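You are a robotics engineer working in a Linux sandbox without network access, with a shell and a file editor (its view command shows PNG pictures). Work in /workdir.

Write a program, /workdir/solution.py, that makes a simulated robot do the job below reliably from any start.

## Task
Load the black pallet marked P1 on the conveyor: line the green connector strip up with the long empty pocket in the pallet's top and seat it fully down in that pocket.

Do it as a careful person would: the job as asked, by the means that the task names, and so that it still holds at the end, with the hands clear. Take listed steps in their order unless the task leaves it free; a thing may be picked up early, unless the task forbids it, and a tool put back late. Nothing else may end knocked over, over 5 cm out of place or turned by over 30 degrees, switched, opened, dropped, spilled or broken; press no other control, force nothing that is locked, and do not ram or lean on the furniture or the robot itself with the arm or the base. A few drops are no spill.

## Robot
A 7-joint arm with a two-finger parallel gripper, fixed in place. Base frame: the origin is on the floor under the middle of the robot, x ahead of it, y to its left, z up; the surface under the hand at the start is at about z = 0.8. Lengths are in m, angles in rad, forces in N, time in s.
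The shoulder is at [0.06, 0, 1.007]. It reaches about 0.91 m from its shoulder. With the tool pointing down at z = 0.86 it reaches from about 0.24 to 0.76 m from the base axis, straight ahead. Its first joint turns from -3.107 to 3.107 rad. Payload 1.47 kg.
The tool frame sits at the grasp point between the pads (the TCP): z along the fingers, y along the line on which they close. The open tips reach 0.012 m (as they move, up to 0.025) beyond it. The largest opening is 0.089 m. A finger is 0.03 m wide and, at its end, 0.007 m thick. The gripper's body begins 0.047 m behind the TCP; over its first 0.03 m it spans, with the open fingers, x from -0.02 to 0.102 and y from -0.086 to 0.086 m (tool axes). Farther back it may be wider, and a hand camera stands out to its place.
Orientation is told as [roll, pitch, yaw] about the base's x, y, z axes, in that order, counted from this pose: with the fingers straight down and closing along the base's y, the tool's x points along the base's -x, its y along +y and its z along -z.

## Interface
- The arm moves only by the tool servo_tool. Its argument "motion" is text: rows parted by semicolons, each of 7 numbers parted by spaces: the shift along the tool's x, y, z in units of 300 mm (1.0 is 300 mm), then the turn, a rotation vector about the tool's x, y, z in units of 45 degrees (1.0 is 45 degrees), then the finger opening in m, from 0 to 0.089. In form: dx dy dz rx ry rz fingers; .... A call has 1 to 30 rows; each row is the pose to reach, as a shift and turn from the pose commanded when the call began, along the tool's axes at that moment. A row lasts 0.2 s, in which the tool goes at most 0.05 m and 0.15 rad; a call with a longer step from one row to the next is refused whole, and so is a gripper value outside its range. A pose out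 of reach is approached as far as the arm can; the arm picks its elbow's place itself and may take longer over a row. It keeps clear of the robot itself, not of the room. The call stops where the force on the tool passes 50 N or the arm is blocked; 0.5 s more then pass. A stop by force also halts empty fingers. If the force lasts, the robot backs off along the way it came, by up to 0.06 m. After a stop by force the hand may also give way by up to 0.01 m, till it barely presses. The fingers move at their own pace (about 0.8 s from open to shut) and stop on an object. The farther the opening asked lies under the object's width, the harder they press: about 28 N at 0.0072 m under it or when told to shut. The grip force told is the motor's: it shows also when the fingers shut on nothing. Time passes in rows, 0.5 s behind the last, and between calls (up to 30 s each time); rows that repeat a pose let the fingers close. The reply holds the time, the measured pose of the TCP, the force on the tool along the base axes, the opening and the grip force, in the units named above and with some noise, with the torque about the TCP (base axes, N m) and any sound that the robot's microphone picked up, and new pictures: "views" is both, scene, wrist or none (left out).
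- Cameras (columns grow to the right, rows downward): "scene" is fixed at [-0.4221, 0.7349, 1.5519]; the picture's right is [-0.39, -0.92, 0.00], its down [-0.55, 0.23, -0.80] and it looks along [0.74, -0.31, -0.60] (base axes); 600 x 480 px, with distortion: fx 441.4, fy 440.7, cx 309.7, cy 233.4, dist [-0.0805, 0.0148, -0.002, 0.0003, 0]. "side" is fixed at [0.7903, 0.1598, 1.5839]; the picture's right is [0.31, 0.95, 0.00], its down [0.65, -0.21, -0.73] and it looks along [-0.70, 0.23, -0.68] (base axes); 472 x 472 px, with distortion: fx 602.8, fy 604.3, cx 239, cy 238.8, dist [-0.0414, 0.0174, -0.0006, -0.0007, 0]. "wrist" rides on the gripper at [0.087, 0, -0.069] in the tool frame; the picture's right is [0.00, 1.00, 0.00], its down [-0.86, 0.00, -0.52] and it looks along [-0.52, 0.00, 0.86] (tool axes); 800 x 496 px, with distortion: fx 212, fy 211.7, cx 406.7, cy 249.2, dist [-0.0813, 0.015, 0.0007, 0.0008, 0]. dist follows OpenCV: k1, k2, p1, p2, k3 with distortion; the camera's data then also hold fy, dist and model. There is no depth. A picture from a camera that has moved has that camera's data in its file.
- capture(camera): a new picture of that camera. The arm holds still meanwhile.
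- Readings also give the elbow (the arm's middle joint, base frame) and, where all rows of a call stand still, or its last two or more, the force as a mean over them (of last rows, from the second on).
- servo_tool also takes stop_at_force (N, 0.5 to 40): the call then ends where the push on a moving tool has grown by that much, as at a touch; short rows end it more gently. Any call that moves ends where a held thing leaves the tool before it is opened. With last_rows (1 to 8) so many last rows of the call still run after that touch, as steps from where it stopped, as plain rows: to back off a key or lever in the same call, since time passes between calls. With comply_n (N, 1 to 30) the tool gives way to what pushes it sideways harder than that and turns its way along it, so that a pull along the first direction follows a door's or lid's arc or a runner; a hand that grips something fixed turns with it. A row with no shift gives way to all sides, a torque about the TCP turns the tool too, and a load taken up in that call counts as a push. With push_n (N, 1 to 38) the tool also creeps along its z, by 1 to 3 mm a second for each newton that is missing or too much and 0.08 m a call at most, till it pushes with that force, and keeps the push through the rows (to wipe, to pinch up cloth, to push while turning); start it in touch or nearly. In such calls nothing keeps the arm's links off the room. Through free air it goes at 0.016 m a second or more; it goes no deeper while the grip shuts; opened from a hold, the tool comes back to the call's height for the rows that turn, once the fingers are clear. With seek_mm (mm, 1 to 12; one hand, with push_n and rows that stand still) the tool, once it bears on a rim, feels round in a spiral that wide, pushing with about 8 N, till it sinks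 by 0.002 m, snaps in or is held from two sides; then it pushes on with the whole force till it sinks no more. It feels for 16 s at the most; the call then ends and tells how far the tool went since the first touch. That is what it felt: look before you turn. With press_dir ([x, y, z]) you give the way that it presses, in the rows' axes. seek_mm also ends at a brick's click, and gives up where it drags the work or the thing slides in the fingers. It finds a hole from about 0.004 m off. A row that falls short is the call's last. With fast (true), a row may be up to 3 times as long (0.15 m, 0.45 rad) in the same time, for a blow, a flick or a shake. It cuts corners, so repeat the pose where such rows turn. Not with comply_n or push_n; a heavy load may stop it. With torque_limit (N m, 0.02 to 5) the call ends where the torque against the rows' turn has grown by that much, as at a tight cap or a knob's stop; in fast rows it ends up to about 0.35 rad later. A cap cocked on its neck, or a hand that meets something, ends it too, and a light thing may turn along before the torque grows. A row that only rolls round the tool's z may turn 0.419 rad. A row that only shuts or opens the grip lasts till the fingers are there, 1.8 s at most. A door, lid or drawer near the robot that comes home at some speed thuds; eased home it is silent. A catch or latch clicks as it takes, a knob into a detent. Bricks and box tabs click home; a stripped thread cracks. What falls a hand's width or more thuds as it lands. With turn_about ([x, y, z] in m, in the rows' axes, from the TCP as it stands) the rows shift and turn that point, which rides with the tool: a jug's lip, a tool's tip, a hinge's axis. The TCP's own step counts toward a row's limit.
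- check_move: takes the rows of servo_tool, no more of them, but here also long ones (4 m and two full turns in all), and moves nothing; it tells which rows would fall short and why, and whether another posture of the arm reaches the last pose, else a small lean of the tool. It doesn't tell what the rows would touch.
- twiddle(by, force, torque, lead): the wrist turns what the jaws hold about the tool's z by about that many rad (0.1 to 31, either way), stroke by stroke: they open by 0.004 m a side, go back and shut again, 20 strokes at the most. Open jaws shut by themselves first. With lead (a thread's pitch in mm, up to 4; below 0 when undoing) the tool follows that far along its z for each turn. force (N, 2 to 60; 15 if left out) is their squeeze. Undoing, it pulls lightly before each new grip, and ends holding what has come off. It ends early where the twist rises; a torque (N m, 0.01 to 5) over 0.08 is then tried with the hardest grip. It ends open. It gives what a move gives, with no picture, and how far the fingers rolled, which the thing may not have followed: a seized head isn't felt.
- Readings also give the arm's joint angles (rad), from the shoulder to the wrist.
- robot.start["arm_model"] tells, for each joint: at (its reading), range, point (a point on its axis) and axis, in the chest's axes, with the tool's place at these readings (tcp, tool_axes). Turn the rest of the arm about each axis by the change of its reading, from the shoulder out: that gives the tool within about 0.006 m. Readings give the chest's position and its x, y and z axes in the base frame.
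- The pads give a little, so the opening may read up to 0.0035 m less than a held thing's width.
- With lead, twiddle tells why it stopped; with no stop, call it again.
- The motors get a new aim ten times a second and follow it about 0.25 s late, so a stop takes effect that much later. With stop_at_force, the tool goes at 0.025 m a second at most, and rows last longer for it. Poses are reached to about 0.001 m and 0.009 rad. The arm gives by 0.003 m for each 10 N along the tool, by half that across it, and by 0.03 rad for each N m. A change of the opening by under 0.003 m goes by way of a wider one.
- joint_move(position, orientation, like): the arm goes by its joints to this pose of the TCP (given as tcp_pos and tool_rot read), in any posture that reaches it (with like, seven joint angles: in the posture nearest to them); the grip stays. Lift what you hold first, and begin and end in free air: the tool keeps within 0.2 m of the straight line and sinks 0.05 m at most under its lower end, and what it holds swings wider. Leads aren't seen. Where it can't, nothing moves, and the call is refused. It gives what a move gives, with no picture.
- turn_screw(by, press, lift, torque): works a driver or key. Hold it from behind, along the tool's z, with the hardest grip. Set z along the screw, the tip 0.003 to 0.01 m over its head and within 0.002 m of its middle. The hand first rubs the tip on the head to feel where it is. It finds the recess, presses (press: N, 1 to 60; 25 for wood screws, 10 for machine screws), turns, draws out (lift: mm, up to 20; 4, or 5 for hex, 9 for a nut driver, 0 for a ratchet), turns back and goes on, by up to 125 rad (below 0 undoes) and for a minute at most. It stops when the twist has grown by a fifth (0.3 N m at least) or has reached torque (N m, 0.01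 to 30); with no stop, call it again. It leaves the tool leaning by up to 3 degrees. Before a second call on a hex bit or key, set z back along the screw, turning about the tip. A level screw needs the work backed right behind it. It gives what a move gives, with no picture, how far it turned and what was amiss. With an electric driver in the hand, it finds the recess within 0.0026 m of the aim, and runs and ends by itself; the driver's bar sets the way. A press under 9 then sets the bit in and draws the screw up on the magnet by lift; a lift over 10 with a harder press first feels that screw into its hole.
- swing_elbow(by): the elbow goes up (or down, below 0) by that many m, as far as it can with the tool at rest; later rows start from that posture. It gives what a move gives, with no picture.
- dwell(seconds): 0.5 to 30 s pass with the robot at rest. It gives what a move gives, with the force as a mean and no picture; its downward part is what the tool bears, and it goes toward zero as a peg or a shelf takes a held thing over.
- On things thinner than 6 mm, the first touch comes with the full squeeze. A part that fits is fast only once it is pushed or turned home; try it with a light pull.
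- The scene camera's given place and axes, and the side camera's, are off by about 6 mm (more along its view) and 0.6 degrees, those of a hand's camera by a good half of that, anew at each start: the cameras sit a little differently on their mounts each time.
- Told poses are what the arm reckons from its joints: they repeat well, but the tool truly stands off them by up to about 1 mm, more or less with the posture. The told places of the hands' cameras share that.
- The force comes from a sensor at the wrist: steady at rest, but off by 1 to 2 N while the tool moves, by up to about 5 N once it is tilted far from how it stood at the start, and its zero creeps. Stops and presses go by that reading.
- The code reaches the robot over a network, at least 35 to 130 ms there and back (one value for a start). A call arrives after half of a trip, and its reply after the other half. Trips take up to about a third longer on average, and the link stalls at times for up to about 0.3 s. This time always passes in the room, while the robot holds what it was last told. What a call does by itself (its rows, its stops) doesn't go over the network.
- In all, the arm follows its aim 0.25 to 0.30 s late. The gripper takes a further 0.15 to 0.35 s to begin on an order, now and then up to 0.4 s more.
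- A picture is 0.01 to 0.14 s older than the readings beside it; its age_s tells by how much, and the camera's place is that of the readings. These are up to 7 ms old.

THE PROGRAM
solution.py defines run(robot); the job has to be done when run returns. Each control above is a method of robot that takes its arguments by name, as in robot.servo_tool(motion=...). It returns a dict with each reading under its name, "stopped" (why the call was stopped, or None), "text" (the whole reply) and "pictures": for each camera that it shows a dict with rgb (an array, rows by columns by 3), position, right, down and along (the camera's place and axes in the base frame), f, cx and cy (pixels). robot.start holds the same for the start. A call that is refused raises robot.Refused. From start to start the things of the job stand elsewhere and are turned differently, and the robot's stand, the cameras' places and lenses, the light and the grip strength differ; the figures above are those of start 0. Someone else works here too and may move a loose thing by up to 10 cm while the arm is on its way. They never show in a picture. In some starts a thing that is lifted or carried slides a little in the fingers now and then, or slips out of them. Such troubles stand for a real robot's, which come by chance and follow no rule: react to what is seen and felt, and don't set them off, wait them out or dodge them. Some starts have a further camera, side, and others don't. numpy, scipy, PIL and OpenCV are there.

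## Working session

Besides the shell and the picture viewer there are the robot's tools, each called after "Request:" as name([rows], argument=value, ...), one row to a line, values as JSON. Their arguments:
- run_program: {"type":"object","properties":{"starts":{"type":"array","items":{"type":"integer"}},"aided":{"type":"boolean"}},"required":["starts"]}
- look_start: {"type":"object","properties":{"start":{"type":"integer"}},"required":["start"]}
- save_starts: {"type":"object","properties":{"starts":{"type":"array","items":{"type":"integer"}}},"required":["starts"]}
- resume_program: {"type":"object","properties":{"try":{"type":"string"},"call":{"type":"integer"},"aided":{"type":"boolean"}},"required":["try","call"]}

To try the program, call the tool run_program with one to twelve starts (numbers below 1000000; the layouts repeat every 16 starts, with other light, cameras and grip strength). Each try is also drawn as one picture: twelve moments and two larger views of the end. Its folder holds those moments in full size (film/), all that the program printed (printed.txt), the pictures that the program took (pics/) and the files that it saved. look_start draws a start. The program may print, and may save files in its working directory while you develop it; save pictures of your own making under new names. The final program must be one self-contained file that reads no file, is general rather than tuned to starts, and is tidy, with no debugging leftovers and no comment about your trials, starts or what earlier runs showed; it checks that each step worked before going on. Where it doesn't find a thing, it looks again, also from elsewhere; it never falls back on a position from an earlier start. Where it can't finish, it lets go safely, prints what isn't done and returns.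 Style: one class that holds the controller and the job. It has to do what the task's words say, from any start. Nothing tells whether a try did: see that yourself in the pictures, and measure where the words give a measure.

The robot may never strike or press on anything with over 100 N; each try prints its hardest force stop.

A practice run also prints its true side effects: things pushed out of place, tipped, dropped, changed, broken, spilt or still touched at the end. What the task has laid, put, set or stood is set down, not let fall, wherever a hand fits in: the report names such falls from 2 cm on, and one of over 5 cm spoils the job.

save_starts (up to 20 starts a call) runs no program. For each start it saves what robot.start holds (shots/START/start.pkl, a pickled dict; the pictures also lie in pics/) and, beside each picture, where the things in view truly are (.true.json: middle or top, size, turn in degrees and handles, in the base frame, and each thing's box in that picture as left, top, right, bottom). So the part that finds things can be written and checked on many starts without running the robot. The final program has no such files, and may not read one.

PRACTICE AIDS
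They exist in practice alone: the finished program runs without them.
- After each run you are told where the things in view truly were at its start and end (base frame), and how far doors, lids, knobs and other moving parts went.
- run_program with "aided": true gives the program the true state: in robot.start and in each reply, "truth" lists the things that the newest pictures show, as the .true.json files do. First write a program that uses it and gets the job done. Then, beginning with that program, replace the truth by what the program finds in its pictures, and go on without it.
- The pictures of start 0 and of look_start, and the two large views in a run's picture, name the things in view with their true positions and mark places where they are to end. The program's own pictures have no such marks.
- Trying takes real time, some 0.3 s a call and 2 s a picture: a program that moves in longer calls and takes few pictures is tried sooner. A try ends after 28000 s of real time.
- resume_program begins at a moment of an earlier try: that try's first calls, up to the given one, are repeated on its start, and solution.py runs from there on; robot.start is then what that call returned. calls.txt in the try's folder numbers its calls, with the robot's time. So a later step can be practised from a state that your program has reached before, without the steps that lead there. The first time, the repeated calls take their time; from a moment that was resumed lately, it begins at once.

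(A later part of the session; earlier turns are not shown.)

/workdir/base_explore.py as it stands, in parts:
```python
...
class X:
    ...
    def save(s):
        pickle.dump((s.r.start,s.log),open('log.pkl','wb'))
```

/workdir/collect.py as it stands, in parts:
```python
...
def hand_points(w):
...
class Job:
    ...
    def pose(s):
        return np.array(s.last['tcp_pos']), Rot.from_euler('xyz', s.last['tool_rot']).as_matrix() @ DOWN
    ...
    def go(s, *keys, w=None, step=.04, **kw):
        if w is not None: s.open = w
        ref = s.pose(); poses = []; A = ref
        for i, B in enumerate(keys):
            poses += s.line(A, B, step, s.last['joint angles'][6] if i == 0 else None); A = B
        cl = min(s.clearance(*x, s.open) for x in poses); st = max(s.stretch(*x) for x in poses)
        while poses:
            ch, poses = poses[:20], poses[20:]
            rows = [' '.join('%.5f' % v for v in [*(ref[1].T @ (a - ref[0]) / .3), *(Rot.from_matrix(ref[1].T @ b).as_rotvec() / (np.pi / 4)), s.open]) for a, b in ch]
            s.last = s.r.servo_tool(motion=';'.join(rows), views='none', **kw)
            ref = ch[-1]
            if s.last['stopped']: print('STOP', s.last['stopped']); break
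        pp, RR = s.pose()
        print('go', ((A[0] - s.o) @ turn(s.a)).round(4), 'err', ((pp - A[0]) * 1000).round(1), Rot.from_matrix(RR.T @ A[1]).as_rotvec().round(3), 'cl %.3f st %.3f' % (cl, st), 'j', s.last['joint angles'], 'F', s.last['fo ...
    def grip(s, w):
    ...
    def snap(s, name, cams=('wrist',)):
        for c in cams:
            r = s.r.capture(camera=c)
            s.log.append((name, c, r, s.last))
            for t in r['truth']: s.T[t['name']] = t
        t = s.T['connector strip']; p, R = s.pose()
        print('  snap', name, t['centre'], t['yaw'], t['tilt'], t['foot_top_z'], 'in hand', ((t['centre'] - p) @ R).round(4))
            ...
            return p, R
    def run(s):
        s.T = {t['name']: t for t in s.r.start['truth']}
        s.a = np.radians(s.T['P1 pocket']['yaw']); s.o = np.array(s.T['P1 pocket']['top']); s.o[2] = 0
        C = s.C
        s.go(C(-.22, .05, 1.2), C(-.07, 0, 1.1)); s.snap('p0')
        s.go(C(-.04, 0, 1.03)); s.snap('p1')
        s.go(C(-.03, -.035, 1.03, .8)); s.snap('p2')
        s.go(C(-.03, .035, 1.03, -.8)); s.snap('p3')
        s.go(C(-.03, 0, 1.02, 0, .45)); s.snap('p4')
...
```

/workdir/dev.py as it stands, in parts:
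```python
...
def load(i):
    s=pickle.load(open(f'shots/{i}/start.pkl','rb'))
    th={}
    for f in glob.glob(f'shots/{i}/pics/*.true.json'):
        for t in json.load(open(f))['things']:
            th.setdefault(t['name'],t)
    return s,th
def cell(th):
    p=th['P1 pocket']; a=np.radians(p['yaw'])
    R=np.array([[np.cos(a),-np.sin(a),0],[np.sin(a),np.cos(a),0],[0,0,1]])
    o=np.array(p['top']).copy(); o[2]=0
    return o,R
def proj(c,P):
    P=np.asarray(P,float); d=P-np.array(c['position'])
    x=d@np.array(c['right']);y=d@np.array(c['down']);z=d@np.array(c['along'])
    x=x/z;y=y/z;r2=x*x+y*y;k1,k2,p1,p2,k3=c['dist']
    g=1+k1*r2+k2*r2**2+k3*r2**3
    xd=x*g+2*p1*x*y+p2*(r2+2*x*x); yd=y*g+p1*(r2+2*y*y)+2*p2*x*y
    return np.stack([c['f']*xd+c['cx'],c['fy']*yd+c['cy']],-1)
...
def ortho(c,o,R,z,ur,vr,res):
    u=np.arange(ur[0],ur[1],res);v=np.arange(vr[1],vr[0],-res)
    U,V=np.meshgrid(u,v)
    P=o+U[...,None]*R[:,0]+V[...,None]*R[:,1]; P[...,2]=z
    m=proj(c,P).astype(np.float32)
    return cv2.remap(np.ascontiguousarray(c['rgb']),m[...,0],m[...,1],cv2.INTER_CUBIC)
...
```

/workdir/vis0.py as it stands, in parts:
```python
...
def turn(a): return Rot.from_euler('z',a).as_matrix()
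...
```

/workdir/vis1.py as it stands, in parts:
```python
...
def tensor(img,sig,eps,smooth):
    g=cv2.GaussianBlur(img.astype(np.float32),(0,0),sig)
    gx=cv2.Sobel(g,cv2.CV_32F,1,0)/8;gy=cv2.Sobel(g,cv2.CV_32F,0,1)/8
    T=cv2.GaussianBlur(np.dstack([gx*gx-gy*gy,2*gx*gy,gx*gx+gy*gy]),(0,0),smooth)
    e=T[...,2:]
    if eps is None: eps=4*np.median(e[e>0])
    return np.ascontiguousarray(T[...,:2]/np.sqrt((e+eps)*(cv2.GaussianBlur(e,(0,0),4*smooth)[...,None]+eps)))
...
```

```bash
cd /workdir; for f in vis0.py vis1.py vis3.py vis4.py; do echo "#### $f"; cat $f; done
```

```text
#### vis0.py
from dev import *
from scipy.spatial.transform import Rotation as Rot
from scipy.optimize import least_squares
DOWN=np.diag([-1.,1,-1])
def turn(a): return Rot.from_euler('z',a).as_matrix()
def corrected(c,m):
    A=np.stack([c['right'],c['down'],c['along']],1)
    B=A@Rot.from_rotvec(m[3:]).as_matrix()
    return dict(c,position=np.array(c['position'])+A@m[:3],right=B[:,0],down=B[:,1],along=B[:,2])
def logs(run,s):
    st,log=pickle.load(open(f'runs/{run}_start{s}/log.pkl','rb'))
    th={t['name']:t for t in st['truth']}
    return st,log,th
#### vis1.py
from vis0 import *
M=dict(cx=.0023,sx=.0579,sy1=.0539,sym=.0034,sy0=-.0439,sz=0,ox=.0014,ov=-.0379,ol=.0264,orad=.0081,tx=-.00035,ty=.0442,rim=.004,px=.0645,py1=.062,py0=-.053,wall=.003,wally=.0035,a=.0455,b=.0166)
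def tensor(img,sig,eps,smooth):
    g=cv2.GaussianBlur(img.astype(np.float32),(0,0),sig)
    gx=cv2.Sobel(g,cv2.CV_32F,1,0)/8;gy=cv2.Sobel(g,cv2.CV_32F,0,1)/8
    T=cv2.GaussianBlur(np.dstack([gx*gx-gy*gy,2*gx*gy,gx*gx+gy*gy]),(0,0),smooth)
    e=T[...,2:]
    if eps is None: eps=4*np.median(e[e>0])
    return np.ascontiguousarray(T[...,:2]/np.sqrt((e+eps)*(cv2.GaussianBlur(e,(0,0),4*smooth)[...,None]+eps)))
def drawing(eye,res,half):
    k=4;n=int(round(2*half/res))+1
    im=np.zeros((n*k,n*k),np.uint8)
    def px(P,z=0):
        P=np.array(P,float);P=eye[:2]+(P-eye[:2])*eye[2]/(eye[2]-z)
        return np.round(((P+half)/res*k+(k-1)/2)*16).astype(np.int32)
    def line(P,w,z=0,closed=False,c=255): cv2.polylines(im,[px(P,z)],closed,c,max(1,int(round(w/res*k))),cv2.LINE_AA,4)
    t=np.linspace(-np.pi/2,np.pi/2,24);arc=np.c_[np.cos(t),np.sin(t)]
    cv2.fillPoly(im,[px(np.array([(-M['px'],M['py0']),(M['px'],M['py0']),(M['px'],M['py1']),(-M['px'],M['py1'])])+(M['cx'],0))],100,cv2.LINE_AA,4)
    for x in (-M['sx'],M['sx']):
        for y in (M['sy0'],M['sym'],M['sy1']): cv2.fillPoly(im,[px(np.r_[arc,-arc]*.0039+(x+M['cx'],y),M['sz'])],200,cv2.LINE_AA,4)
    e=arc*M['orad']+(M['ol'],0);line(np.r_[e,-e]+(M['ox'],M['ov']),.0005,closed=True)
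    T=np.array([M['tx'],M['ty']])
    line(np.r_[[(-.0073,-.0042),(-.0073,.0043)],(arc*.0027+(-.0032,.0016))[::-1],[(-.0073,-.0011)]]+T,.002)
    line(np.array([(.0028,.0028),(.0052,.0044),(.0052,-.0043)])+T,.0019);line(np.array([(.0026,-.0044),(.0078,-.0044)])+T,.0016)
    for a,b,s in ((M['a'],M['b'],-1),(M['a']+M['wall'],M['b']+M['wally'],1)):
        C=np.array([(a,-b),(a,b),(-a,b),(-a,-b)]);line(C,.0005,M['rim'],True)
        for i,nrm in enumerate(np.array([(1,0),(0,1),(-1,0),(0,-1)])):
            if s*(eye[:2]-C[i])@nrm>0 : line([C[i],C[(i+1)%4]],.0005,c=50)
    return cv2.resize(im,(n,n),interpolation=cv2.INTER_AREA)
def plan_view(c,pal,res,half):
    g=np.arange(int(round(2*half/res))+1)*res-half
    U,V=np.meshgrid(g,g);P=np.dstack([U,V,0*U])@turn(pal[3]).T+pal[:3]
    m=proj(c,P).astype(np.float32)
    return cv2.remap(np.log(c['rgb'].astype(np.float32).mean(2)+25),m[...,0],m[...,1],cv2.INTER_CUBIC,borderMode=cv2.BORDER_REPLICATE)
def peak(S):
    y,x=np.unravel_index(S.argmax(),S.shape);d=[]
    if not(0<x<S.shape[1]-1 and 0<y<S.shape[0]-1): return None,0
    for a,b,c in (S[y,x-1:x+2],S[y-1:y+2,x]): d.append(.5*(a-c)/(a-2*b+c-1e-12))
    return np.array([x,y])+d-(np.array(S.shape[::-1])-1)/2,S[y,x]
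def parts():
    P=[(x+M['cx'],y,.0055,.0055) for x in (-M['sx'],M['sx']) for y in (M['sy0'],M['sym'],M['sy1'])]
    P+=[(s*M['ol'],M['ov'],.014,.011) for s in (-1,1)]+[(0,M['ty'],.011,.008)]
    P+=[(s*.038,t*.012,.014,.012) for s in (-1,1) for t in (-1,1)]
    return P
def marks(c,pal,win):
    res,half=.0004,.08
    eye=(c['position']-pal[:3])@turn(pal[3])
    T=tensor(plan_view(c,pal,res,half),.9,None,1.0);D=tensor(drawing(eye,res,half),.9,30,1.0)
    out=[];w=int(round(win/res))
    for k,(x,y,a,b) in enumerate(parts()):
        i0,i1,j0,j1=[int(round((v+half)/res)) for v in (x-a,x+a,y-b,y+b)]
        d,s=peak(cv2.matchTemplate(T[j0-w:j1+w+1,i0-w:i1+w+1],D[j0:j1+1,i0:i1+1],cv2.TM_CCORR_NORMED))
        if s>.3: out.append((k,np.array([x,y,0]),proj(c,pal[:3]+turn(pal[3])@[x+d[0]*res,y+d[1]*res,0]),s,d*res))
    return out
def whole(c,pal,win,dzs,das,res=.001):
    half=.068;best=(0,)
    eye=(c['position']-pal[:3])@turn(pal[3]);D=tensor(drawing(eye,res,half),.7,30,1.)
    for dz in dzs:
        for da in das:
            q=pal+[0,0,dz,da]
            d,s=peak(cv2.matchTemplate(tensor(plan_view(c,q,res,half+win),.7,None,1.),D,cv2.TM_CCORR_NORMED))
            if s>best[0]: best=(s,q+[*turn(q[3])@[*d*res,0],0])
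    return best
def bundle(obs,pal,m):
    def res(x):
        r=[x[4:7]/.006*.3,x[7:]/.008*.3]
        for c,P,px in obs: r.append((proj(corrected(c,x[4:]),P@turn(x[3]).T+x[:3])-px).ravel())
        return np.concatenate(r)
    x=least_squares(res,np.r_[pal,m],loss='soft_l1',f_scale=.5,x_scale=.01).x
    return x[:4],x[4:],res(x)[6:].reshape(-1,2)
def survey(cams,pal,verbose=False):
    m=np.zeros(6);obs=[]
    Q=np.array([(-.05,-.05,0),(.05,-.05,0),(.05,.05,0),(-.05,.05,0)])
    for c in cams:
        s,q=whole(c,pal,.025,np.arange(-.012,.0121,.004),np.radians([-3,-1.5,0,1.5,3]))
        if verbose: print('  ',round(s,2),((q-pal)*1000).round(1))
        obs.append((c,Q,proj(c,Q@turn(q[3]).T+q[:3])))
    pal,m,r=bundle(obs,pal,m)
    for win in (.003,.002,.0016):
        mk=[marks(corrected(c,m),pal,win) for c in cams]
        obs=[(c,np.array([k[1] for k in a]),np.array([k[2] for k in a])) for c,a in zip(cams,mk) if a]
        pal,m,r=bundle(obs,pal,m)
    return pal,m,r,mk
if __name__=='__main__':
    from PIL import Image
    acc=[];D={}
    for s in (0,1,2,10,13,15):
        st,log,th=logs('004',s);t=np.array([*th['P1 pocket']['top'],np.radians(th['P1 pocket']['yaw'])])
        cams=[r['pictures'][c] for n,c,r,l in log if n[0]=='p']
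        pal,m,r,mk=survey(cams,t+[.008,-.006,0,.02],s==13)
        print(s,((pal-t)*1000).round(2),(m*1000).round(1),len(r),np.median(np.hypot(*r.T)).round(2),np.percentile(np.hypot(*r.T),90).round(2))
        for a in mk:
            for k in a: D.setdefault(k[0],[]).append([*k[4]*1000,k[3]])
        acc+=[plan_view(corrected(c,m),pal,.0002,.075) for c in cams]
    for k in sorted(D): print(k,np.round(parts()[k][:2],4),len(D[k]),np.median(D[k],0).round(2),np.std(D[k],0).round(2))
    a=np.mean([x-cv2.GaussianBlur(x,(0,0),25) for x in acc],0);a=np.clip(128+a*400,0,255).astype(np.uint8)
    d=drawing(np.array([.04,0,.12]),.0002,.075)
    Image.fromarray(np.hstack([np.dstack([a]*3),np.dstack([a,a//2+d//2,a])])[::-1]).save('/tmp/o.png')
#### vis3.py
from vis1 import *
import os
def green(rgb):
    f=rgb.astype(np.float32);med=np.median(f.reshape(-1,3)/(f.reshape(-1,3).mean(1,keepdims=True)+1),0)
    f=f/med*med.mean()
    return f[...,1]-np.maximum(f[...,0],f[...,2]),f[...,1],f[...,1]-(f[...,0]+f[...,2])/2
if __name__=='__main__':
  from PIL import Image
  A=[]
  for i in sorted(map(int,os.listdir('shots'))):
    s,th=load(i);S=th['connector strip'];o,R=cell(th)
    for c,p in s['pictures'].items():
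        d,g,_=green(p['rgb']);q=cv2.GaussianBlur(d,(0,0),1)/(cv2.GaussianBlur(g,(0,0),1)+15)
        n,lab,stt,cen=cv2.connectedComponentsWithStats((q>.11).astype(np.uint8))
        out=[]
        for k in range(1,n):
            if stt[k,4]<15: continue
            r=ray(p,cen[k])[0];t=(0.81-p['position'][2])/r[2];X=p['position']+t*r
            err=np.linalg.norm(X-S['centre'])
            out.append((err<.04,stt[k,4],q[lab==k].max().round(2),((X-o)@R)[:2].round(2),err.round(3)))
        print(i,c,'OK',[(int(a[1]),float(a[2]),float(a[4])) for a in out if a[0]],'FP',[(int(a[1]),round(float(a[2]),2),a[3].tolist()) for a in out if not a[0]])
#### vis4.py
from vis3 import *
from scipy.ndimage import map_coordinates
import itertools
HALF=np.array([.044,.015,.0075])
SIGNS=np.array(list(itertools.product((-1,1),repeat=3)))
def outline(eye,p,R):
    e=(eye-p)@R;P=[];Tn=[]
    for k in range(3):
        i,j=[a for a in range(3) if a!=k]
        for si,sj in itertools.product((-1,1),repeat=2):
            if (si*e[i]>HALF[i])!=(sj*e[j]>HALF[j]):
                t=np.arange(-HALF[k]+.0025,HALF[k]-.002,.002 if k==0 else .001)
                q=np.zeros((len(t),3));q[:,k]=t;q[:,i]=si*HALF[i];q[:,j]=sj*HALF[j]
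                P.append(q);Tn.append(np.tile(np.eye(3)[k],(len(t),1)))
    return np.concatenate(P),np.concatenate(Tn)
def edges(c,chroma,p,R,w):
    P,T=outline(c['position'],p,R)
    a=proj(c,p+P@R.T);t=proj(c,p+(P+1e-4*T)@R.T)-a
    n=t[:,::-1]*[1,-1]/np.linalg.norm(t,axis=1,keepdims=True)
    n*=np.sign(((a-proj(c,p))*n).sum(1))[:,None]
    s=np.arange(-w,w+.01,.25);q=a[:,None]+s[None,:,None]*n[:,None]
    f=lambda d:map_coordinates(chroma,[q[...,1]+d*n[:,1:],q[...,0]+d*n[:,:1]],order=1,mode='nearest')
    g=f(-.75)-f(.75);k=g.argmax(1);top=g.max(1)
    wt=np.maximum(g-.6*top[:,None],0)*(abs(s[None]-s[k][:,None])<1.6)
    d=(wt*s).sum(1)/(wt.sum(1)+1e-9)
    ok=(k>0)&(k<len(s)-1)&(top>.25*np.percentile(top,75))
    return P[ok],(a+d[:,None]*n)[ok],n[ok],ok.mean()
def fit(cams,p0,R0,sig,ws=(6,3,2),bias=.15):
    ch=[cv2.GaussianBlur(green(c['rgb'])[2],(0,0),.7) for c in cams]
    x=np.zeros(7);sig=np.r_[sig,bias]
    pose=lambda x:(p0+R0@x[:3],R0@Rot.from_rotvec(x[3:6]).as_matrix())
    for w in ws:
        E=[edges(c,h,*pose(x),w) for c,h in zip(cams,ch)]
        def res(x):
            p,R=pose(x)
            return np.concatenate([((proj(c,p+P@R.T)-q)*n).sum(1)+x[6] for c,(P,q,n,_) in zip(cams,E)])
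        def rr(y):
            r=res(y*sig);return np.r_[r/np.sqrt(1+abs(r)/(w/6))/1.0,y]
        x=least_squares(rr,x/sig).x*sig
    return *pose(x),x,np.median(abs(res(x))),np.mean([e[3] for e in E])
if __name__=='__main__':
  cal=pickle.load(open('cal004.pkl','rb'))
  for s in (0,1,2,10,13):
    st,log,th=logs('004',s);pal,m=cal[s]
    for n,c,r,l in log:
        if c!='wrist' or n[0]=='p' or n in('s0','lost','s1'): continue
        S=[t for t in r['truth'] if t['name']=='connector strip'][0];cen=np.array(S['centre'])
        cam=corrected(r['pictures'][c],m);a=np.radians(S['yaw'])
        if (cam['position']-cen)@turn(a)[:,0]<0:a+=np.pi
        p,R,x,e,f=fit([cam],cen,turn(a),[.005,.005,.005,.1,.1,.1],bias=.3)
        tp=np.array(l['tcp_pos']);tR=Rot.from_euler('xyz',l['tool_rot']).as_matrix()@DOWN
        print(s,n,(x[:3]*1000).round(1),np.degrees(x[3:6]).round(1),x[6].round(2),e.round(2),f.round(2),'| hand',((p-tp)@tR*1000).round(1),'| pocket',((p-pal[:3])@turn(pal[3])*1000).round(1) if n[0]=='r' or n=='h4' else '')
```

View /workdir/start0/pics/000_scene.png

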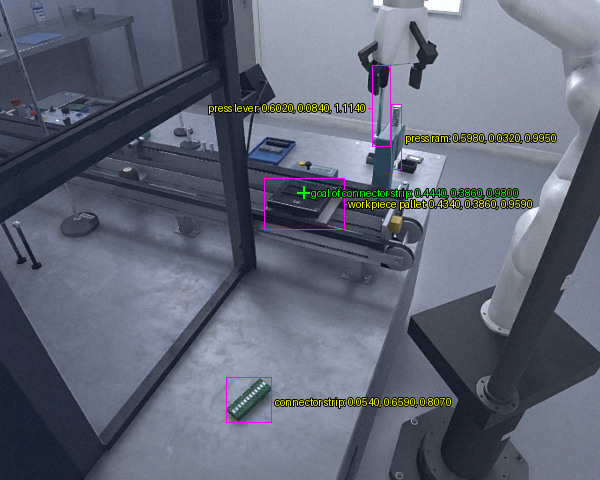

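View /workdir/start0/pics/000_wrist.png

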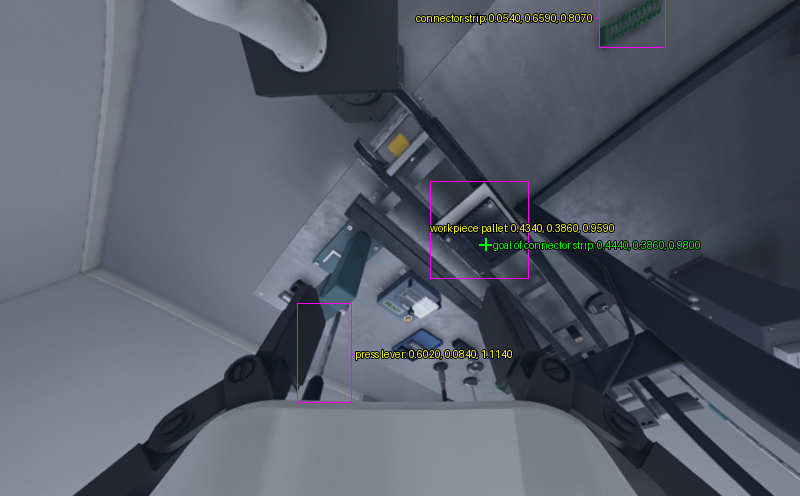

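View /workdir/start0/pics/000_side.png

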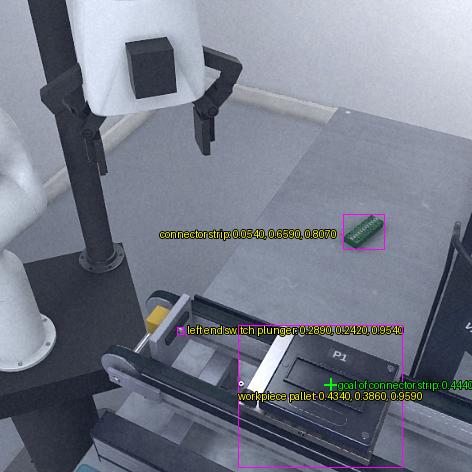

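```bash
cd /workdir; cat > /tmp/a.py <<'E'
import sys; sys.path.insert(0,'/workdir')
from dev import *
for i in list(range(32))+[1000,2001,30002,400003]:
    s,th=load(i);o,R=cell(th);S=th['connector strip']
    f=lambda p:((np.array(p)-o)@R).round(2)
    print(i,'pocket',np.round(o[:2],3),th['P1 pocket']['yaw'],'strip',f(S['centre'])[:2],round((S['yaw']-th['P1 pocket']['yaw']+90)%180-90),'tcp',f(s['tcp_pos']),'sh',f([.06,0,1])[:2],'scene',f(s['pictures']['scene']['position']),'side',f(s['pictures']['side']['position']) if 'side' in s['pictures'] else None)
print(list(th)); print(s.keys()); print(s['pictures']['wrist'].keys()); print(s['arm_model'])
E
python /tmp/a.py
```

```text
0 pocket [0.444 0.386] 45.0 strip [-0.08  0.47] 72 tcp [-0.19 -0.03  1.27] sh [-0.54 -0.  ] scene [-0.37  0.86  1.55] side [ 0.08 -0.4   1.58]
1 pocket [0.374 0.528] 45.0 strip [0.01 0.31] -55 tcp [-0.26 -0.23  1.27] sh [-0.6  -0.15] scene [-0.1   0.57  1.75] side [ 0.1  -0.46  1.7 ]
2 pocket [ 0.588 -0.341] 0.0 strip [0.04 0.39] 80 tcp [-0.2   0.34  1.25] sh [-0.53  0.34] scene [-0.27 -0.46  1.47] side [-0.17  0.82  1.59]
3 pocket [0.445 0.528] 45.0 strip [-0.14  0.26] -58 tcp [-0.33  0.1   1.2 ] sh [-0.65 -0.1 ] scene [ 0.1  -0.48  1.47] side [-0.19  0.76  1.48]
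4 pocket [0.409 0.422] 45.0 strip [-0.13  0.36] 41 tcp [-0.2  -0.04  1.23] sh [-0.55 -0.05] scene [-0.53  0.49  1.69] side [-0.21  1.02  1.82]
5 pocket [0.587 0.059] 0.0 strip [-0.24  0.32] 48 tcp [-0.44  0.3   1.21] sh [-0.53 -0.06] scene [-0.22  0.61  1.7 ] side [ 0.23 -0.29  1.57]
6 pocket [0.338 0.492] 45.0 strip [-0.02  0.23] -89 tcp [-0.34  0.09  1.3 ] sh [-0.54 -0.15] scene [-0.39  0.87  1.85] side [ 0.03 -0.44  1.61]
7 pocket [0.551 0.422] 45.0 strip [-0.23  0.35] -50 tcp [-0.3   0.15  1.25] sh [-0.65  0.05] scene [ 0.06 -0.34  1.64] side [-0.05  0.74  1.64]
8 pocket [0.374 0.457] 45.0 strip [-0.09  0.26] -83 tcp [-0.3   0.08  1.3 ] sh [-0.55 -0.1 ] scene [-0.43  0.69  1.47] side [-0.1  -0.54  1.47]
9 pocket [0.48  0.351] 45.0 strip [-0.2   0.27] 66 tcp [-0.27  0.33  1.23] sh [-0.55  0.05] scene [-0.15  0.84  1.48] side [ 0.19 -0.3   1.59]
10 pocket [0.48  0.422] 45.0 strip [-0.08  0.61] -87 tcp [-0.34 -0.07  1.31] sh [-0.6 -0. ] scene [-0.36  0.97  1.6 ] side [-0.22 -0.45  1.6 ]
11 pocket [0.338 0.492] 45.0 strip [-0.06  0.42] -49 tcp [-0.2  -0.06  1.26] sh [-0.54 -0.15] scene [-0.14  0.86  1.54] side [-0.76  0.41  1.54]
12 pocket [0.338 0.492] 45.0 strip [-0.13  0.28] -24 tcp [-0.27  0.22  1.18] sh [-0.54 -0.15] scene [-0.12 -0.53  1.5 ] side [-0.2   1.02  1.7 ]
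13 pocket [0.538 0.109] 0.0 strip [0.03 0.32] -24 tcp [-0.38  0.17  1.3 ] sh [-0.48 -0.11] scene [-0.37  0.79  1.54] side [ 0.07 -0.55  1.53]
14 pocket [0.48  0.422] 45.0 strip [-0.04  0.2 ] 83 tcp [-0.25  0.06  1.23] sh [-0.6 -0. ] scene [-0.45 -0.37  1.53] side [-0.59  0.83  1.74]
15 pocket [0.445 0.528] 45.0 strip [-0.26  0.14] 83 tcp [-0.37 -0.02  1.3 ] sh [-0.65 -0.1 ] scene [-0.43  0.57  1.63] side [-0.21  1.13  2.18]
16 pocket [0.444 0.386] 45.0 strip [-0.08  0.47] 72 tcp [-0.24  0.23  1.25] sh [-0.54 -0.  ] scene [-0.71  1.    1.76] side [-0.24 -0.46  1.55]
17 pocket [0.374 0.528] 45.0 strip [0.01 0.31] -55 tcp [-0.34 -0.23  1.21] sh [-0.6  -0.15] scene [-0.55  0.67  1.53] side [-0.3  -0.66  1.54]
18 pocket [ 0.588 -0.341] 0.0 strip [0.04 0.39] 80 tcp [-0.31  0.49  1.29] sh [-0.53  0.34] scene [-0.64 -0.24  1.5 ] side [-0.08  1.24  1.69]
19 pocket [0.444 0.528] 45.0 strip [-0.14  0.26] -58 tcp [-0.31 -0.17  1.24] sh [-0.64 -0.1 ] scene [ 0.32 -0.38  1.5 ] side [-0.45  0.66  1.5 ]
20 pocket [0.409 0.422] 45.0 strip [-0.13  0.36] 41 tcp [-0.33  0.28  1.26] sh [-0.55 -0.05] scene [ 0.21 -0.24  1.65] side [-0.13  0.78  1.56]
21 pocket [0.588 0.059] 0.0 strip [-0.24  0.32] 48 tcp [-0.39  0.19  1.29] sh [-0.53 -0.06] scene [ 0.46 -0.41  1.82] side [-0.04  0.7   1.59]
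22 pocket [0.338 0.492] 45.0 strip [-0.02  0.23] -89 tcp [-0.2  -0.04  1.26] sh [-0.54 -0.15] scene [-0.28 -0.38  1.64] side [-0.33  0.58  1.61]
23 pocket [0.551 0.422] 45.0 strip [-0.23  0.35] -50 tcp [-0.32  0.    1.26] sh [-0.65  0.05] scene [-0.24  0.82  1.57] side [-0.44 -0.43  1.57]
24 pocket [0.374 0.457] 45.0 strip [-0.09  0.26] -83 tcp [-0.42  0.29  1.22] sh [-0.55 -0.1 ] scene [-0.28  0.79  1.44] side [ 0.15 -0.48  1.44]
25 pocket [0.48  0.351] 45.0 strip [-0.2   0.27] 66 tcp [-0.27 -0.14  1.27] sh [-0.55  0.05] scene [-0.09  0.53  1.69] side [ 0.13 -0.47  1.5 ]
26 pocket [0.48  0.422] 45.0 strip [-0.08  0.61] -87 tcp [-0.34 -0.07  1.21] sh [-0.6 -0. ] scene [-0.14  1.06  1.51] side [ 0.15 -0.44  1.52]
27 pocket [0.338 0.492] 45.0 strip [-0.06  0.42] -49 tcp [-0.34  0.1   1.27] sh [-0.54 -0.15] scene [-0.23 -0.46  1.63] side [-0.07  0.79  1.63]
28 pocket [0.338 0.492] 45.0 strip [-0.13  0.28] -24 tcp [-0.23 -0.16  1.27] sh [-0.54 -0.15] scene [-0.51  0.39  1.7 ] side [-0.22  0.98  1.76]
29 pocket [0.538 0.109] 0.0 strip [0.03 0.32] -24 tcp [-0.15 -0.05  1.24] sh [-0.48 -0.11] scene [-0.53  0.43  1.66] side [ 0.03 -0.42  1.66]
30 pocket [0.48  0.422] 45.0 strip [-0.04  0.2 ] 83 tcp [-0.29 -0.14  1.24] sh [-0.6 -0. ] scene [-0.21  0.67  1.52] side [-0.29  1.28  1.96]
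31 pocket [0.444 0.528] 45.0 strip [-0.26  0.14] 83 tcp [-0.23  0.01  1.21] sh [-0.64 -0.1 ] scene [-0.13  0.53  1.69] side [-0.75  0.85  1.71]
1000 pocket [0.374 0.457] 45.0 strip [-0.09  0.26] -83 tcp [-0.13 -0.    1.21] sh [-0.55 -0.1 ] scene [-0.32  0.72  1.49] side [-0.   -0.34  1.66]
2001 pocket [0.374 0.528] 45.0 strip [0.01 0.31] -55 tcp [-0.45  0.23  1.22] sh [-0.6  -0.15] scene [-0.22 -0.43  1.71] side [-0.52  1.01  1.82]
30002 pocket [ 0.588 -0.341] 0.0 strip [0.04 0.39] 80 tcp [-0.38  0.03  1.22] sh [-0.53  0.34] scene [-0.03 -0.44  1.58] side [-0.01  0.93  1.48]
400003 pocket [0.445 0.528] 45.0 strip [-0.14  0.26] -58 tcp [-0.37  0.2   1.21] sh [-0.65 -0.1 ] scene [ 0.14 -0.4   1.55] side [-0.95  0.7   1.61]
['connector strip', 'P1 pocket', 'left end switch plunger']
dict_keys(['stopped', 'text', 'time_s', 'tcp_pos', 'tool_rot', 'force', 'ft_torque', 'width', 'grip_force', 'joint angles', 'elbow', 'chest position', 'chest axes', 'pictures', 'arm_model'])
dict_keys(['position', 'right', 'down', 'along', 'f', 'cx', 'cy', 'fy', 'dist', 'model', 'age_s', 'rgb'])
{'at': [1.58493, -0.1199, 0.0192, 1.46817, 0.00314, 1.79333, -1.53449], 'range': [[-3.05433, 3.05433], [-2.02458, 2.05949], [-3.05433, 3.05433], [-0.05236, 3.15905], [-3.05433, 3.05433], [-1.65806, 3.10669], [-3.05433, 3.05433]], 'point': [[0.06, 0.0, 0.0], [0.06, 0.0, 0.0], [0.0605, -0.035, 0.2909], [0.0588, 0.0171, 0.2972], [0.0479, 0.3339, 0.4483], [0.0479, 0.3339, 0.4483], [0.0453, 0.4098, 0.3513]], 'axis': [[0.0, 0.0, 1.0], [-0.9999, -0.0141, 0.0], [0.0017, -0.1195, 0.9928], [-0.9995, -0.0331, -0.0023], [-0.0328, 0.9748, 0.2206], [-0.9994, -0.0338, 0.0007], [-0.0007, -0.0002, -1.0]], 'slides': [False, False, False, False, False, False, False], 'tcp': [0.0452, 0.4098, 0.2015], 'tool_axes': [[-1.0, 0.0024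, 0.0007], [0.0024, 1.0, -0.0002], [-0.0007, -0.0002, -1.0]]}
```

```bash
cd /workdir; cat > /tmp/a.py <<'E'
import sys; sys.path.insert(0,'/workdir')
from dev import *
from PIL import Image
rows=[]
for c in ('scene','side','wrist'):
    T=[]
    for i in range(24):
        s,th=load(i);o,R=cell(th)
        T.append(ortho(s['pictures'][c],o,R,.98,(-.12,.1),(-.11,.11),.0015)[:146,:146])
    rows+=[np.hstack(T[:12]),np.hstack(T[12:])]
im=np.vstack(rows).astype(float); im=(255*(im/255)**.7).astype(np.uint8)
Image.fromarray(im).save('/tmp/o.png')
E
python /tmp/a.py
```

```text
(no output)
```

View /tmp/o.png

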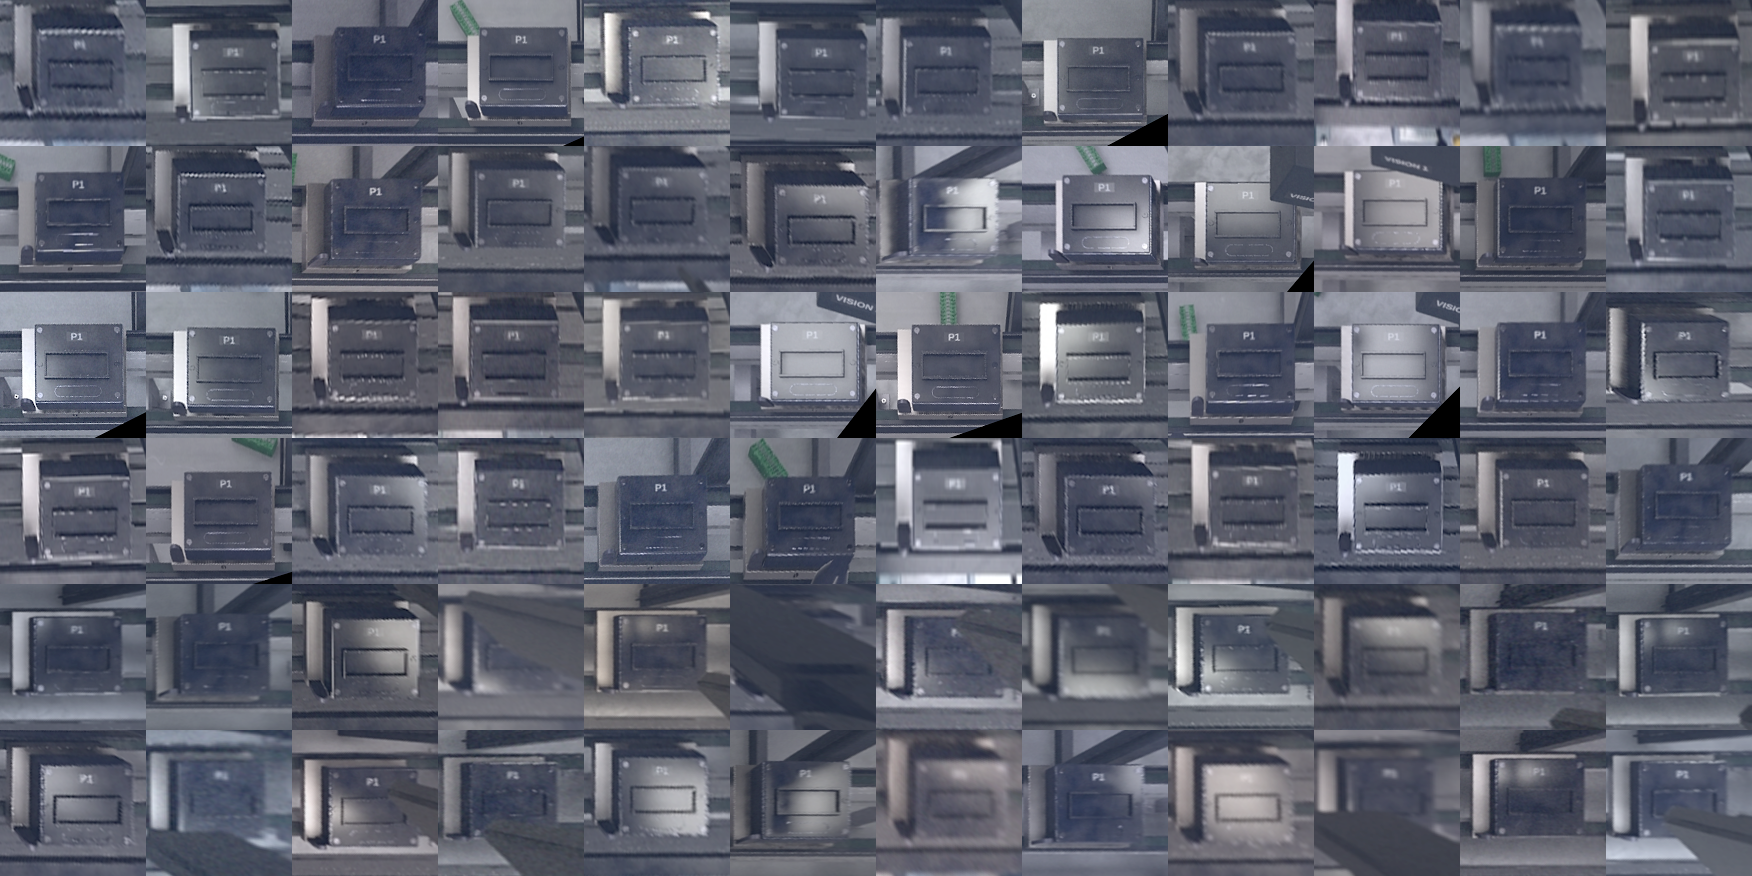

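```bash
cd /workdir; cat > vis5.py <<'E'
from vis4 import *
import time,sys
RES=.002
def feats(img,eps):
    T=tensor(img,.6,eps,1.0)
    d=cv2.GaussianBlur(img,(0,0),.7)-cv2.GaussianBlur(img,(0,0),2.5)
    return T,d
def sketch(yaw,res,half):
    k=4;n=int(round(2*half/res))+1
    im=np.full((n*k,n*k),170,np.uint8)
    def px(P):
        return np.round(((np.array(P,float)@turn(yaw)[:2,:2].T+half)/res*k+(k-1)/2)*16).astype(np.int32)
    def line(P,w,c,closed=False): cv2.polylines(im,[px(P)],closed,c,max(1,int(round(w/res*k))),cv2.LINE_AA,4)
    t=np.linspace(-np.pi/2,np.pi/2,24);arc=np.c_[np.cos(t),np.sin(t)]
    cv2.fillPoly(im,[px(np.array([(-M['px'],M['py0']),(M['px'],M['py0']),(M['px'],M['py1']),(-M['px'],M['py1'])])+(M['cx'],0))],100,cv2.LINE_AA,4)
    for x in (-M['sx'],M['sx']):
        for y in (M['sy0'],M['sy1']): cv2.fillPoly(im,[px(np.r_[arc,-arc]*.0039+(x+M['cx'],y))],190,cv2.LINE_AA,4)
    T=np.array([M['tx'],M['ty']])
    line(np.r_[[(-.0073,-.0042),(-.0073,.0043)],(arc*.0027+(-.0032,.0016))[::-1],[(-.0073,-.0011)]]+T,.002,255)
    line(np.array([(.0028,.0028),(.0052,.0044),(.0052,-.0043)])+T,.0019,255);line(np.array([(.0026,-.0044),(.0078,-.0044)])+T,.0016,255)
    a,b=.047,.018
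    line([(a,-b),(a,b),(-a,b),(-a,-b)],.003,50,True)
    return cv2.resize(im,(n,n),interpolation=cv2.INTER_AREA).astype(np.float32)
YAWS=np.radians(np.arange(0,360,6))
def templates():
    out=[];half=.088
    g=np.arange(int(round(2*half/RES))+1)*RES-half;U,V=np.meshgrid(g,g)
    for y in YAWS:
        T,d=feats(sketch(y,RES,half),30)
        u=U*np.cos(y)+V*np.sin(y);v=-U*np.sin(y)+V*np.cos(y)
        d=d*((abs(u-M['cx'])<.062)&(v>-.049)&(v<.059))
        d=np.where((abs(u-M['cx'])>.054)|(v<-.041)|(v>.052),np.maximum(d,0),d)
        out.append((T/np.linalg.norm(T),(d/np.linalg.norm(d)).astype(np.float32)))
    return out
TP=templates()
def scoremaps(c,z=.98):
    X,Y=np.meshgrid(np.arange(.1,.86,RES),np.arange(-.76,.76,RES));P=np.dstack([X,Y,0*X+z])
    m=proj(c,P).astype(np.float32)
    d=P-c['position'];ok=(d@c['along']>.35*np.linalg.norm(d,axis=2))&(m[...,0]>0)&(m[...,1]>0)&(m[...,0]<c['rgb'].shape[1]-1)&(m[...,1]<c['rgb'].shape[0]-1)
    img=cv2.remap(np.log(c['rgb'].astype(np.float32).mean(2)+25),m[...,0],m[...,1],cv2.INTER_CUBIC,borderMode=cv2.BORDER_REPLICATE)
    g=cv2.GaussianBlur(img,(0,0),.6);e=(cv2.Sobel(g,cv2.CV_32F,1,0)**2+cv2.Sobel(g,cv2.CV_32F,0,1)**2)/64
    T,d=feats(img,np.median(e[ok])*2)
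    s=np.median(abs(d[ok]))*3
    d=d/np.sqrt(cv2.GaussianBlur(d*d,(0,0),3)+s*s)
    T*=ok[...,None];d*=ok
    A=np.array([cv2.matchTemplate(T,t,cv2.TM_CCORR) for t,_ in TP])
    B=np.array([cv2.matchTemplate(d.astype(np.float32),t,cv2.TM_CCORR) for _,t in TP])
    return A,B,X[44:-44,44:-44],Y[44:-44,44:-44]
if __name__=='__main__':
  from scipy.ndimage import maximum_filter
  for i in map(int,sys.argv[1:]):
    s,th=load(i);o,R=cell(th);a=np.radians(th['P1 pocket']['yaw']);t0=time.time()
    line=[];tot={}
    for c,p in s['pictures'].items():
        A,B,X,Y=scoremaps(p)
        near=(np.hypot(X-o[0],Y-o[1])<.03)[None]&(abs((YAWS-a+np.pi)%(2*np.pi)-np.pi)<.22)[:,None,None]
        S=A+2*B;tot[c]=maximum_filter(S,(1,11,11))
        f=lambda S:'%.0f/%.0f'%(S[near].max(),S[~near].max())
        line.append(f'{c} T {f(A)} D {f(B)} S {f(S)}')
    near=(np.hypot(X-o[0],Y-o[1])<.045)[None]&(abs((YAWS-a+np.pi)%(2*np.pi)-np.pi)<.22)[:,None,None]
    print(i,' | '.join(line),'| sc+wr',f(tot['scene']+tot['wrist']),'all',f(sum(tot.values())),round(time.time()-t0,1),flush=True)
E
python vis5.py $(seq 0 15) > /tmp/x1 & python vis5.py $(seq 16 31) > /tmp/x2; wait; cat /tmp/x1 /tmp/x2
```

```text
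0 scene T 35/31 D 21/15 S 76/59 | wrist T 36/29 D 13/14 S 59/48 | side T 42/32 D 18/13 S 77/53 | sc+wr 135/107 all 207/159 5.2
1 scene T 42/33 D 18/13 S 77/49 | wrist T 28/27 D 14/13 S 55/47 | side T 40/32 D 18/13 S 75/50 | sc+wr 132/96 all 195/133 5.1
2 scene T 35/41 D 15/14 S 64/52 | wrist T 45/39 D 25/15 S 94/66 | side T 38/29 D 25/14 S 87/53 | sc+wr 158/113 all 245/149 5.8
3 scene T 44/37 D 18/13 S 79/54 | wrist T 22/33 D 9/14 S 37/53 | side T 38/31 D 20/13 S 77/52 | sc+wr 115/93 all 192/145 5.5
4 scene T 37/31 D 22/16 S 81/58 | wrist T 34/29 D 11/14 S 55/42 | side T 38/31 D 21/13 S 78/53 | sc+wr 137/99 all 205/145 5.0
5 scene T 40/33 D 22/17 S 82/60 | wrist T 12/23 D 6/13 S 19/45 | side T 49/38 D 29/20 S 108/71 | sc+wr 105/85 all 204/127 4.7
6 scene T 38/35 D 20/15 S 78/46 | wrist T 23/30 D 12/14 S 46/53 | side T 40/34 D 13/14 S 64/46 | sc+wr 124/89 all 187/124 5.6
7 scene T 41/33 D 14/12 S 67/48 | wrist T 38/31 D 22/15 S 79/57 | side T 42/32 D 21/14 S 84/51 | sc+wr 145/104 all 229/152 6.0
8 scene T 37/33 D 19/14 S 75/56 | wrist T 29/31 D 19/15 S 66/53 | side T 40/39 D 15/11 S 69/43 | sc+wr 141/101 all 208/143 5.5
9 scene T 39/31 D 22/15 S 81/56 | wrist T 36/31 D 20/14 S 74/56 | side T 42/33 D 22/17 S 85/62 | sc+wr 154/112 all 240/174 4.5
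10 scene T 31/30 D 19/14 S 68/57 | wrist T 27/27 D 8/12 S 43/36 | side T 35/34 D 15/14 S 63/46 | sc+wr 111/91 all 174/133 5.1
11 scene T 33/30 D 19/14 S 70/52 | wrist T 36/32 D 12/12 S 58/47 | side T 37/33 D 18/14 S 71/54 | sc+wr 114/92 all 184/144 5.9
12 scene T 38/39 D 12/12 S 62/41 | wrist T 36/38 D 21/15 S 78/62 | side T 34/29 D 19/14 S 71/50 | sc+wr 139/95 all 204/145 5.9
13 scene T 41/34 D 26/17 S 93/67 | wrist T 24/29 D 9/16 S 39/53 | side T 48/40 D 25/16 S 97/58 | sc+wr 131/97 all 229/155 5.8
14 scene T 26/31 D 12/12 S 48/39 | wrist T 28/31 D 18/14 S 63/52 | side T 36/35 D 20/13 S 76/50 | sc+wr 105/88 all 181/134 5.0
15 scene T 40/35 D 24/17 S 88/63 | wrist T 24/26 D 12/14 S 45/40 | side T 34/31 D 18/14 S 68/47 | sc+wr 127/99 all 193/134 5.0
16 scene T 33/30 D 22/14 S 77/56 | wrist T 39/32 D 25/18 S 88/65 | side T 34/35 D 12/14 S 54/50 | sc+wr 164/120 all 218/152 6.0
17 scene T 34/36 D 18/14 S 69/59 | wrist T 34/30 D 25/18 S 83/64 | side T 32/37 D 14/12 S 58/52 | sc+wr 133/102 all 187/149 5.2
18 scene T 37/31 D 24/15 S 83/60 | wrist T 36/31 D 21/13 S 76/53 | side T 44/35 D 25/17 S 94/58 | sc+wr 159/112 all 253/167 4.7
19 scene T 45/36 D 23/17 S 91/66 | wrist T 29/27 D 17/13 S 61/52 | side T 36/34 D 22/15 S 79/58 | sc+wr 152/118 all 223/170 4.9
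20 scene T 33/32 D 17/13 S 66/51 | wrist T 37/34 D 23/16 S 82/60 | side T 38/31 D 19/14 S 76/51 | sc+wr 148/112 all 224/163 4.8
21 scene T 45/37 D 25/19 S 96/70 | wrist T 20/28 D 12/16 S 43/56 | side T 44/33 D 25/15 S 94/53 | sc+wr 139/101 all 233/154 5.1
22 scene T 32/30 D 10/11 S 49/35 | wrist T 33/29 D 11/13 S 53/40 | side T 37/35 D 21/15 S 78/60 | sc+wr 102/74 all 181/123 5.5
23 scene T 35/30 D 21/15 S 76/55 | wrist T 27/28 D 11/18 S 49/49 | side T 28/34 D 13/14 S 53/48 | sc+wr 118/100 all 165/134 5.0
24 scene T 32/29 D 20/12 S 71/52 | wrist T 32/29 D 24/16 S 80/60 | side T 42/36 D 19/13 S 80/51 | sc+wr 148/112 all 228/162 4.7
25 scene T 44/33 D 18/15 S 78/51 | wrist T 29/26 D 11/14 S 49/43 | side T 43/35 D 18/14 S 78/54 | sc+wr 123/91 all 201/142 5.5
26 scene T 33/28 D 19/15 S 67/51 | wrist T 30/26 D 12/13 S 47/50 | side T 42/35 D 19/16 S 81/57 | sc+wr 112/91 all 191/145 5.7
27 scene T 32/32 D 10/12 S 51/40 | wrist T 22/32 D 10/14 S 41/54 | side T 37/30 D 20/13 S 77/51 | sc+wr 92/91 all 163/132 4.7
28 scene T 39/33 D 23/17 S 84/66 | wrist T 25/27 D 10/13 S 43/40 | side T 37/32 D 20/14 S 75/54 | sc+wr 127/105 all 202/150 4.7
29 scene T 44/36 D 29/19 S 102/73 | wrist T 38/33 D 13/13 S 63/47 | side T 46/36 D 17/14 S 76/55 | sc+wr 165/120 all 241/175 4.7
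30 scene T 35/33 D 20/15 S 75/49 | wrist T 29/26 D 12/12 S 49/43 | side T 32/31 D 20/13 S 70/49 | sc+wr 123/90 all 194/134 5.8
31 scene T 41/32 D 17/13 S 76/46 | wrist T 26/27 D 10/12 S 47/45 | side T 38/33 D 22/15 S 82/56 | sc+wr 122/82 all 198/135 5.3
```

```bash
cd /workdir; python - <<'E'
src=open('collect.py').read()
src=src[:src.index('    def run(s):')]
src=src.replace("        print('go',","        if 0: print('go',").replace("print('STOP', s.last['stopped']); break","s.stop=s.last['stopped']; break")
src+='''
    def tip(s, u, v, z, h, pitch=0, roll=0):
        p, R = s.C(u, v, z, h, pitch, roll); return p - .0245 * R[:, 2], R
    def probe(s, name, A, d, w=0.):
        s.stop = None
        s.go(A, w=w, step=.03)
        if s.stop: print('  early', s.stop[:60])
        s.stop = None
        d = turn(s.a) @ d
        s.go((A[0] + d, A[1]), step=.003, stop_at_force=2.5)
        p, R = s.pose(); n = d / np.linalg.norm(d)
        H = p + hand_points(w) @ R.T; k = (H @ n).argmax()
        print(name, 'hit' if s.stop else 'free', 'tip', ((p + .0245 * R[:, 2] - s.o) @ turn(s.a)).round(4), 'lead', ((H[k] - s.o) @ turn(s.a)).round(4), hand_points(w)[k].round(3), 'w', s.last['width'])
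        s.go(A)
    def run(s):
        s.T = {t['name']: t for t in s.r.start['truth']}
        s.a = np.radians(s.T['P1 pocket']['yaw']); s.o = np.array(s.T['P1 pocket']['top']); s.o[2] = 0
        C = s.C; rad = np.radians
        s.go(C(-.22, .05, 1.2), C(-.12, .22, 1.05), w=0.)
        for w in (0., .03, .048): s.probe('table w%g' % w, s.tip(-.08, .25, .815, 0), [0, 0, -.03], w)
        for pt, z in ((30, .83), (50, .83), (65, .84), (-30, .83), (-45, .84)): s.probe('table pitch %d' % pt, s.tip(-.1, .25, z, 0, rad(pt)), [0, 0, -.045])
        s.go(s.tip(-.08, .25, .86, 0))
        for rl, z in ((-20, .83), (-40, .83), (-55, .84), (-65, .86)): s.probe('table roll %d' % rl, s.tip(-.05, .25, z, rad(-90), 0, rad(-rl)), [0, 0, -.06])
        s.go(s.tip(-.05, .25, .88, 0))
        for z in (.817, .832, .847, .89, .99): s.probe('wall z%g' % z, s.tip(.06, .25, z, 0, rad(55)), [.08, 0, 0])
        for v in (.17, .14, .11): s.probe('post v%g' % v, s.tip(.05, v, 1.03, 0, rad(55)), [.09, 0, 0])
        s.go(C(-.05, .25, 1.0))
        s.probe('camera', C(-.04, .28, .9, 0), [.08, 0, 0])
        s.go(C(-.06, .28, .9, rad(90)))
        for w in (0., .03, .04, .048, .06): s.probe('knuckle %g' % w, C(.01, .28, .9, rad(90)), [.08, 0, 0], w)
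        s.probe('box', C(.01, .28, .9, rad(180)), [.08, 0, 0])
        s.go(C(-.06, .28, .9, rad(90)), C(-.08, .28, .9, 0), C(-.08, .25, .9, rad(-90)))
        s.go(s.tip(-.05, .2, .88, rad(-90), rad(70))); s.snap('c0')
        for z in (.84, .855, .87, .885, .9, .915, .93, .945): s.probe('belt z%g' % z, s.tip(-.05, .125, z, rad(-90), rad(70)), [0, -.065, 0])
        s.go(s.tip(-.15, .2, .9, rad(-90), rad(70))); s.snap('c1')
        for u, z in ((-.16, .85), (-.16, .91), (-.2, .91), (-.24, .88), (-.24, .91)): s.probe('end u%g z%g' % (u, z), s.tip(u, .135, z, rad(-90), rad(70)), [0, -.075, 0])
        s.go(C(-.12, .25, .95, rad(-90)), C(-.12, .25, 1., 0))

def run(robot):
    j = Job(robot)
    try: j.run()
    finally: pickle.dump((robot.start, j.log), open('log.pkl', 'wb'))
'''
open('solution.py','w').write(src)
E
```

```text
(no output)
```

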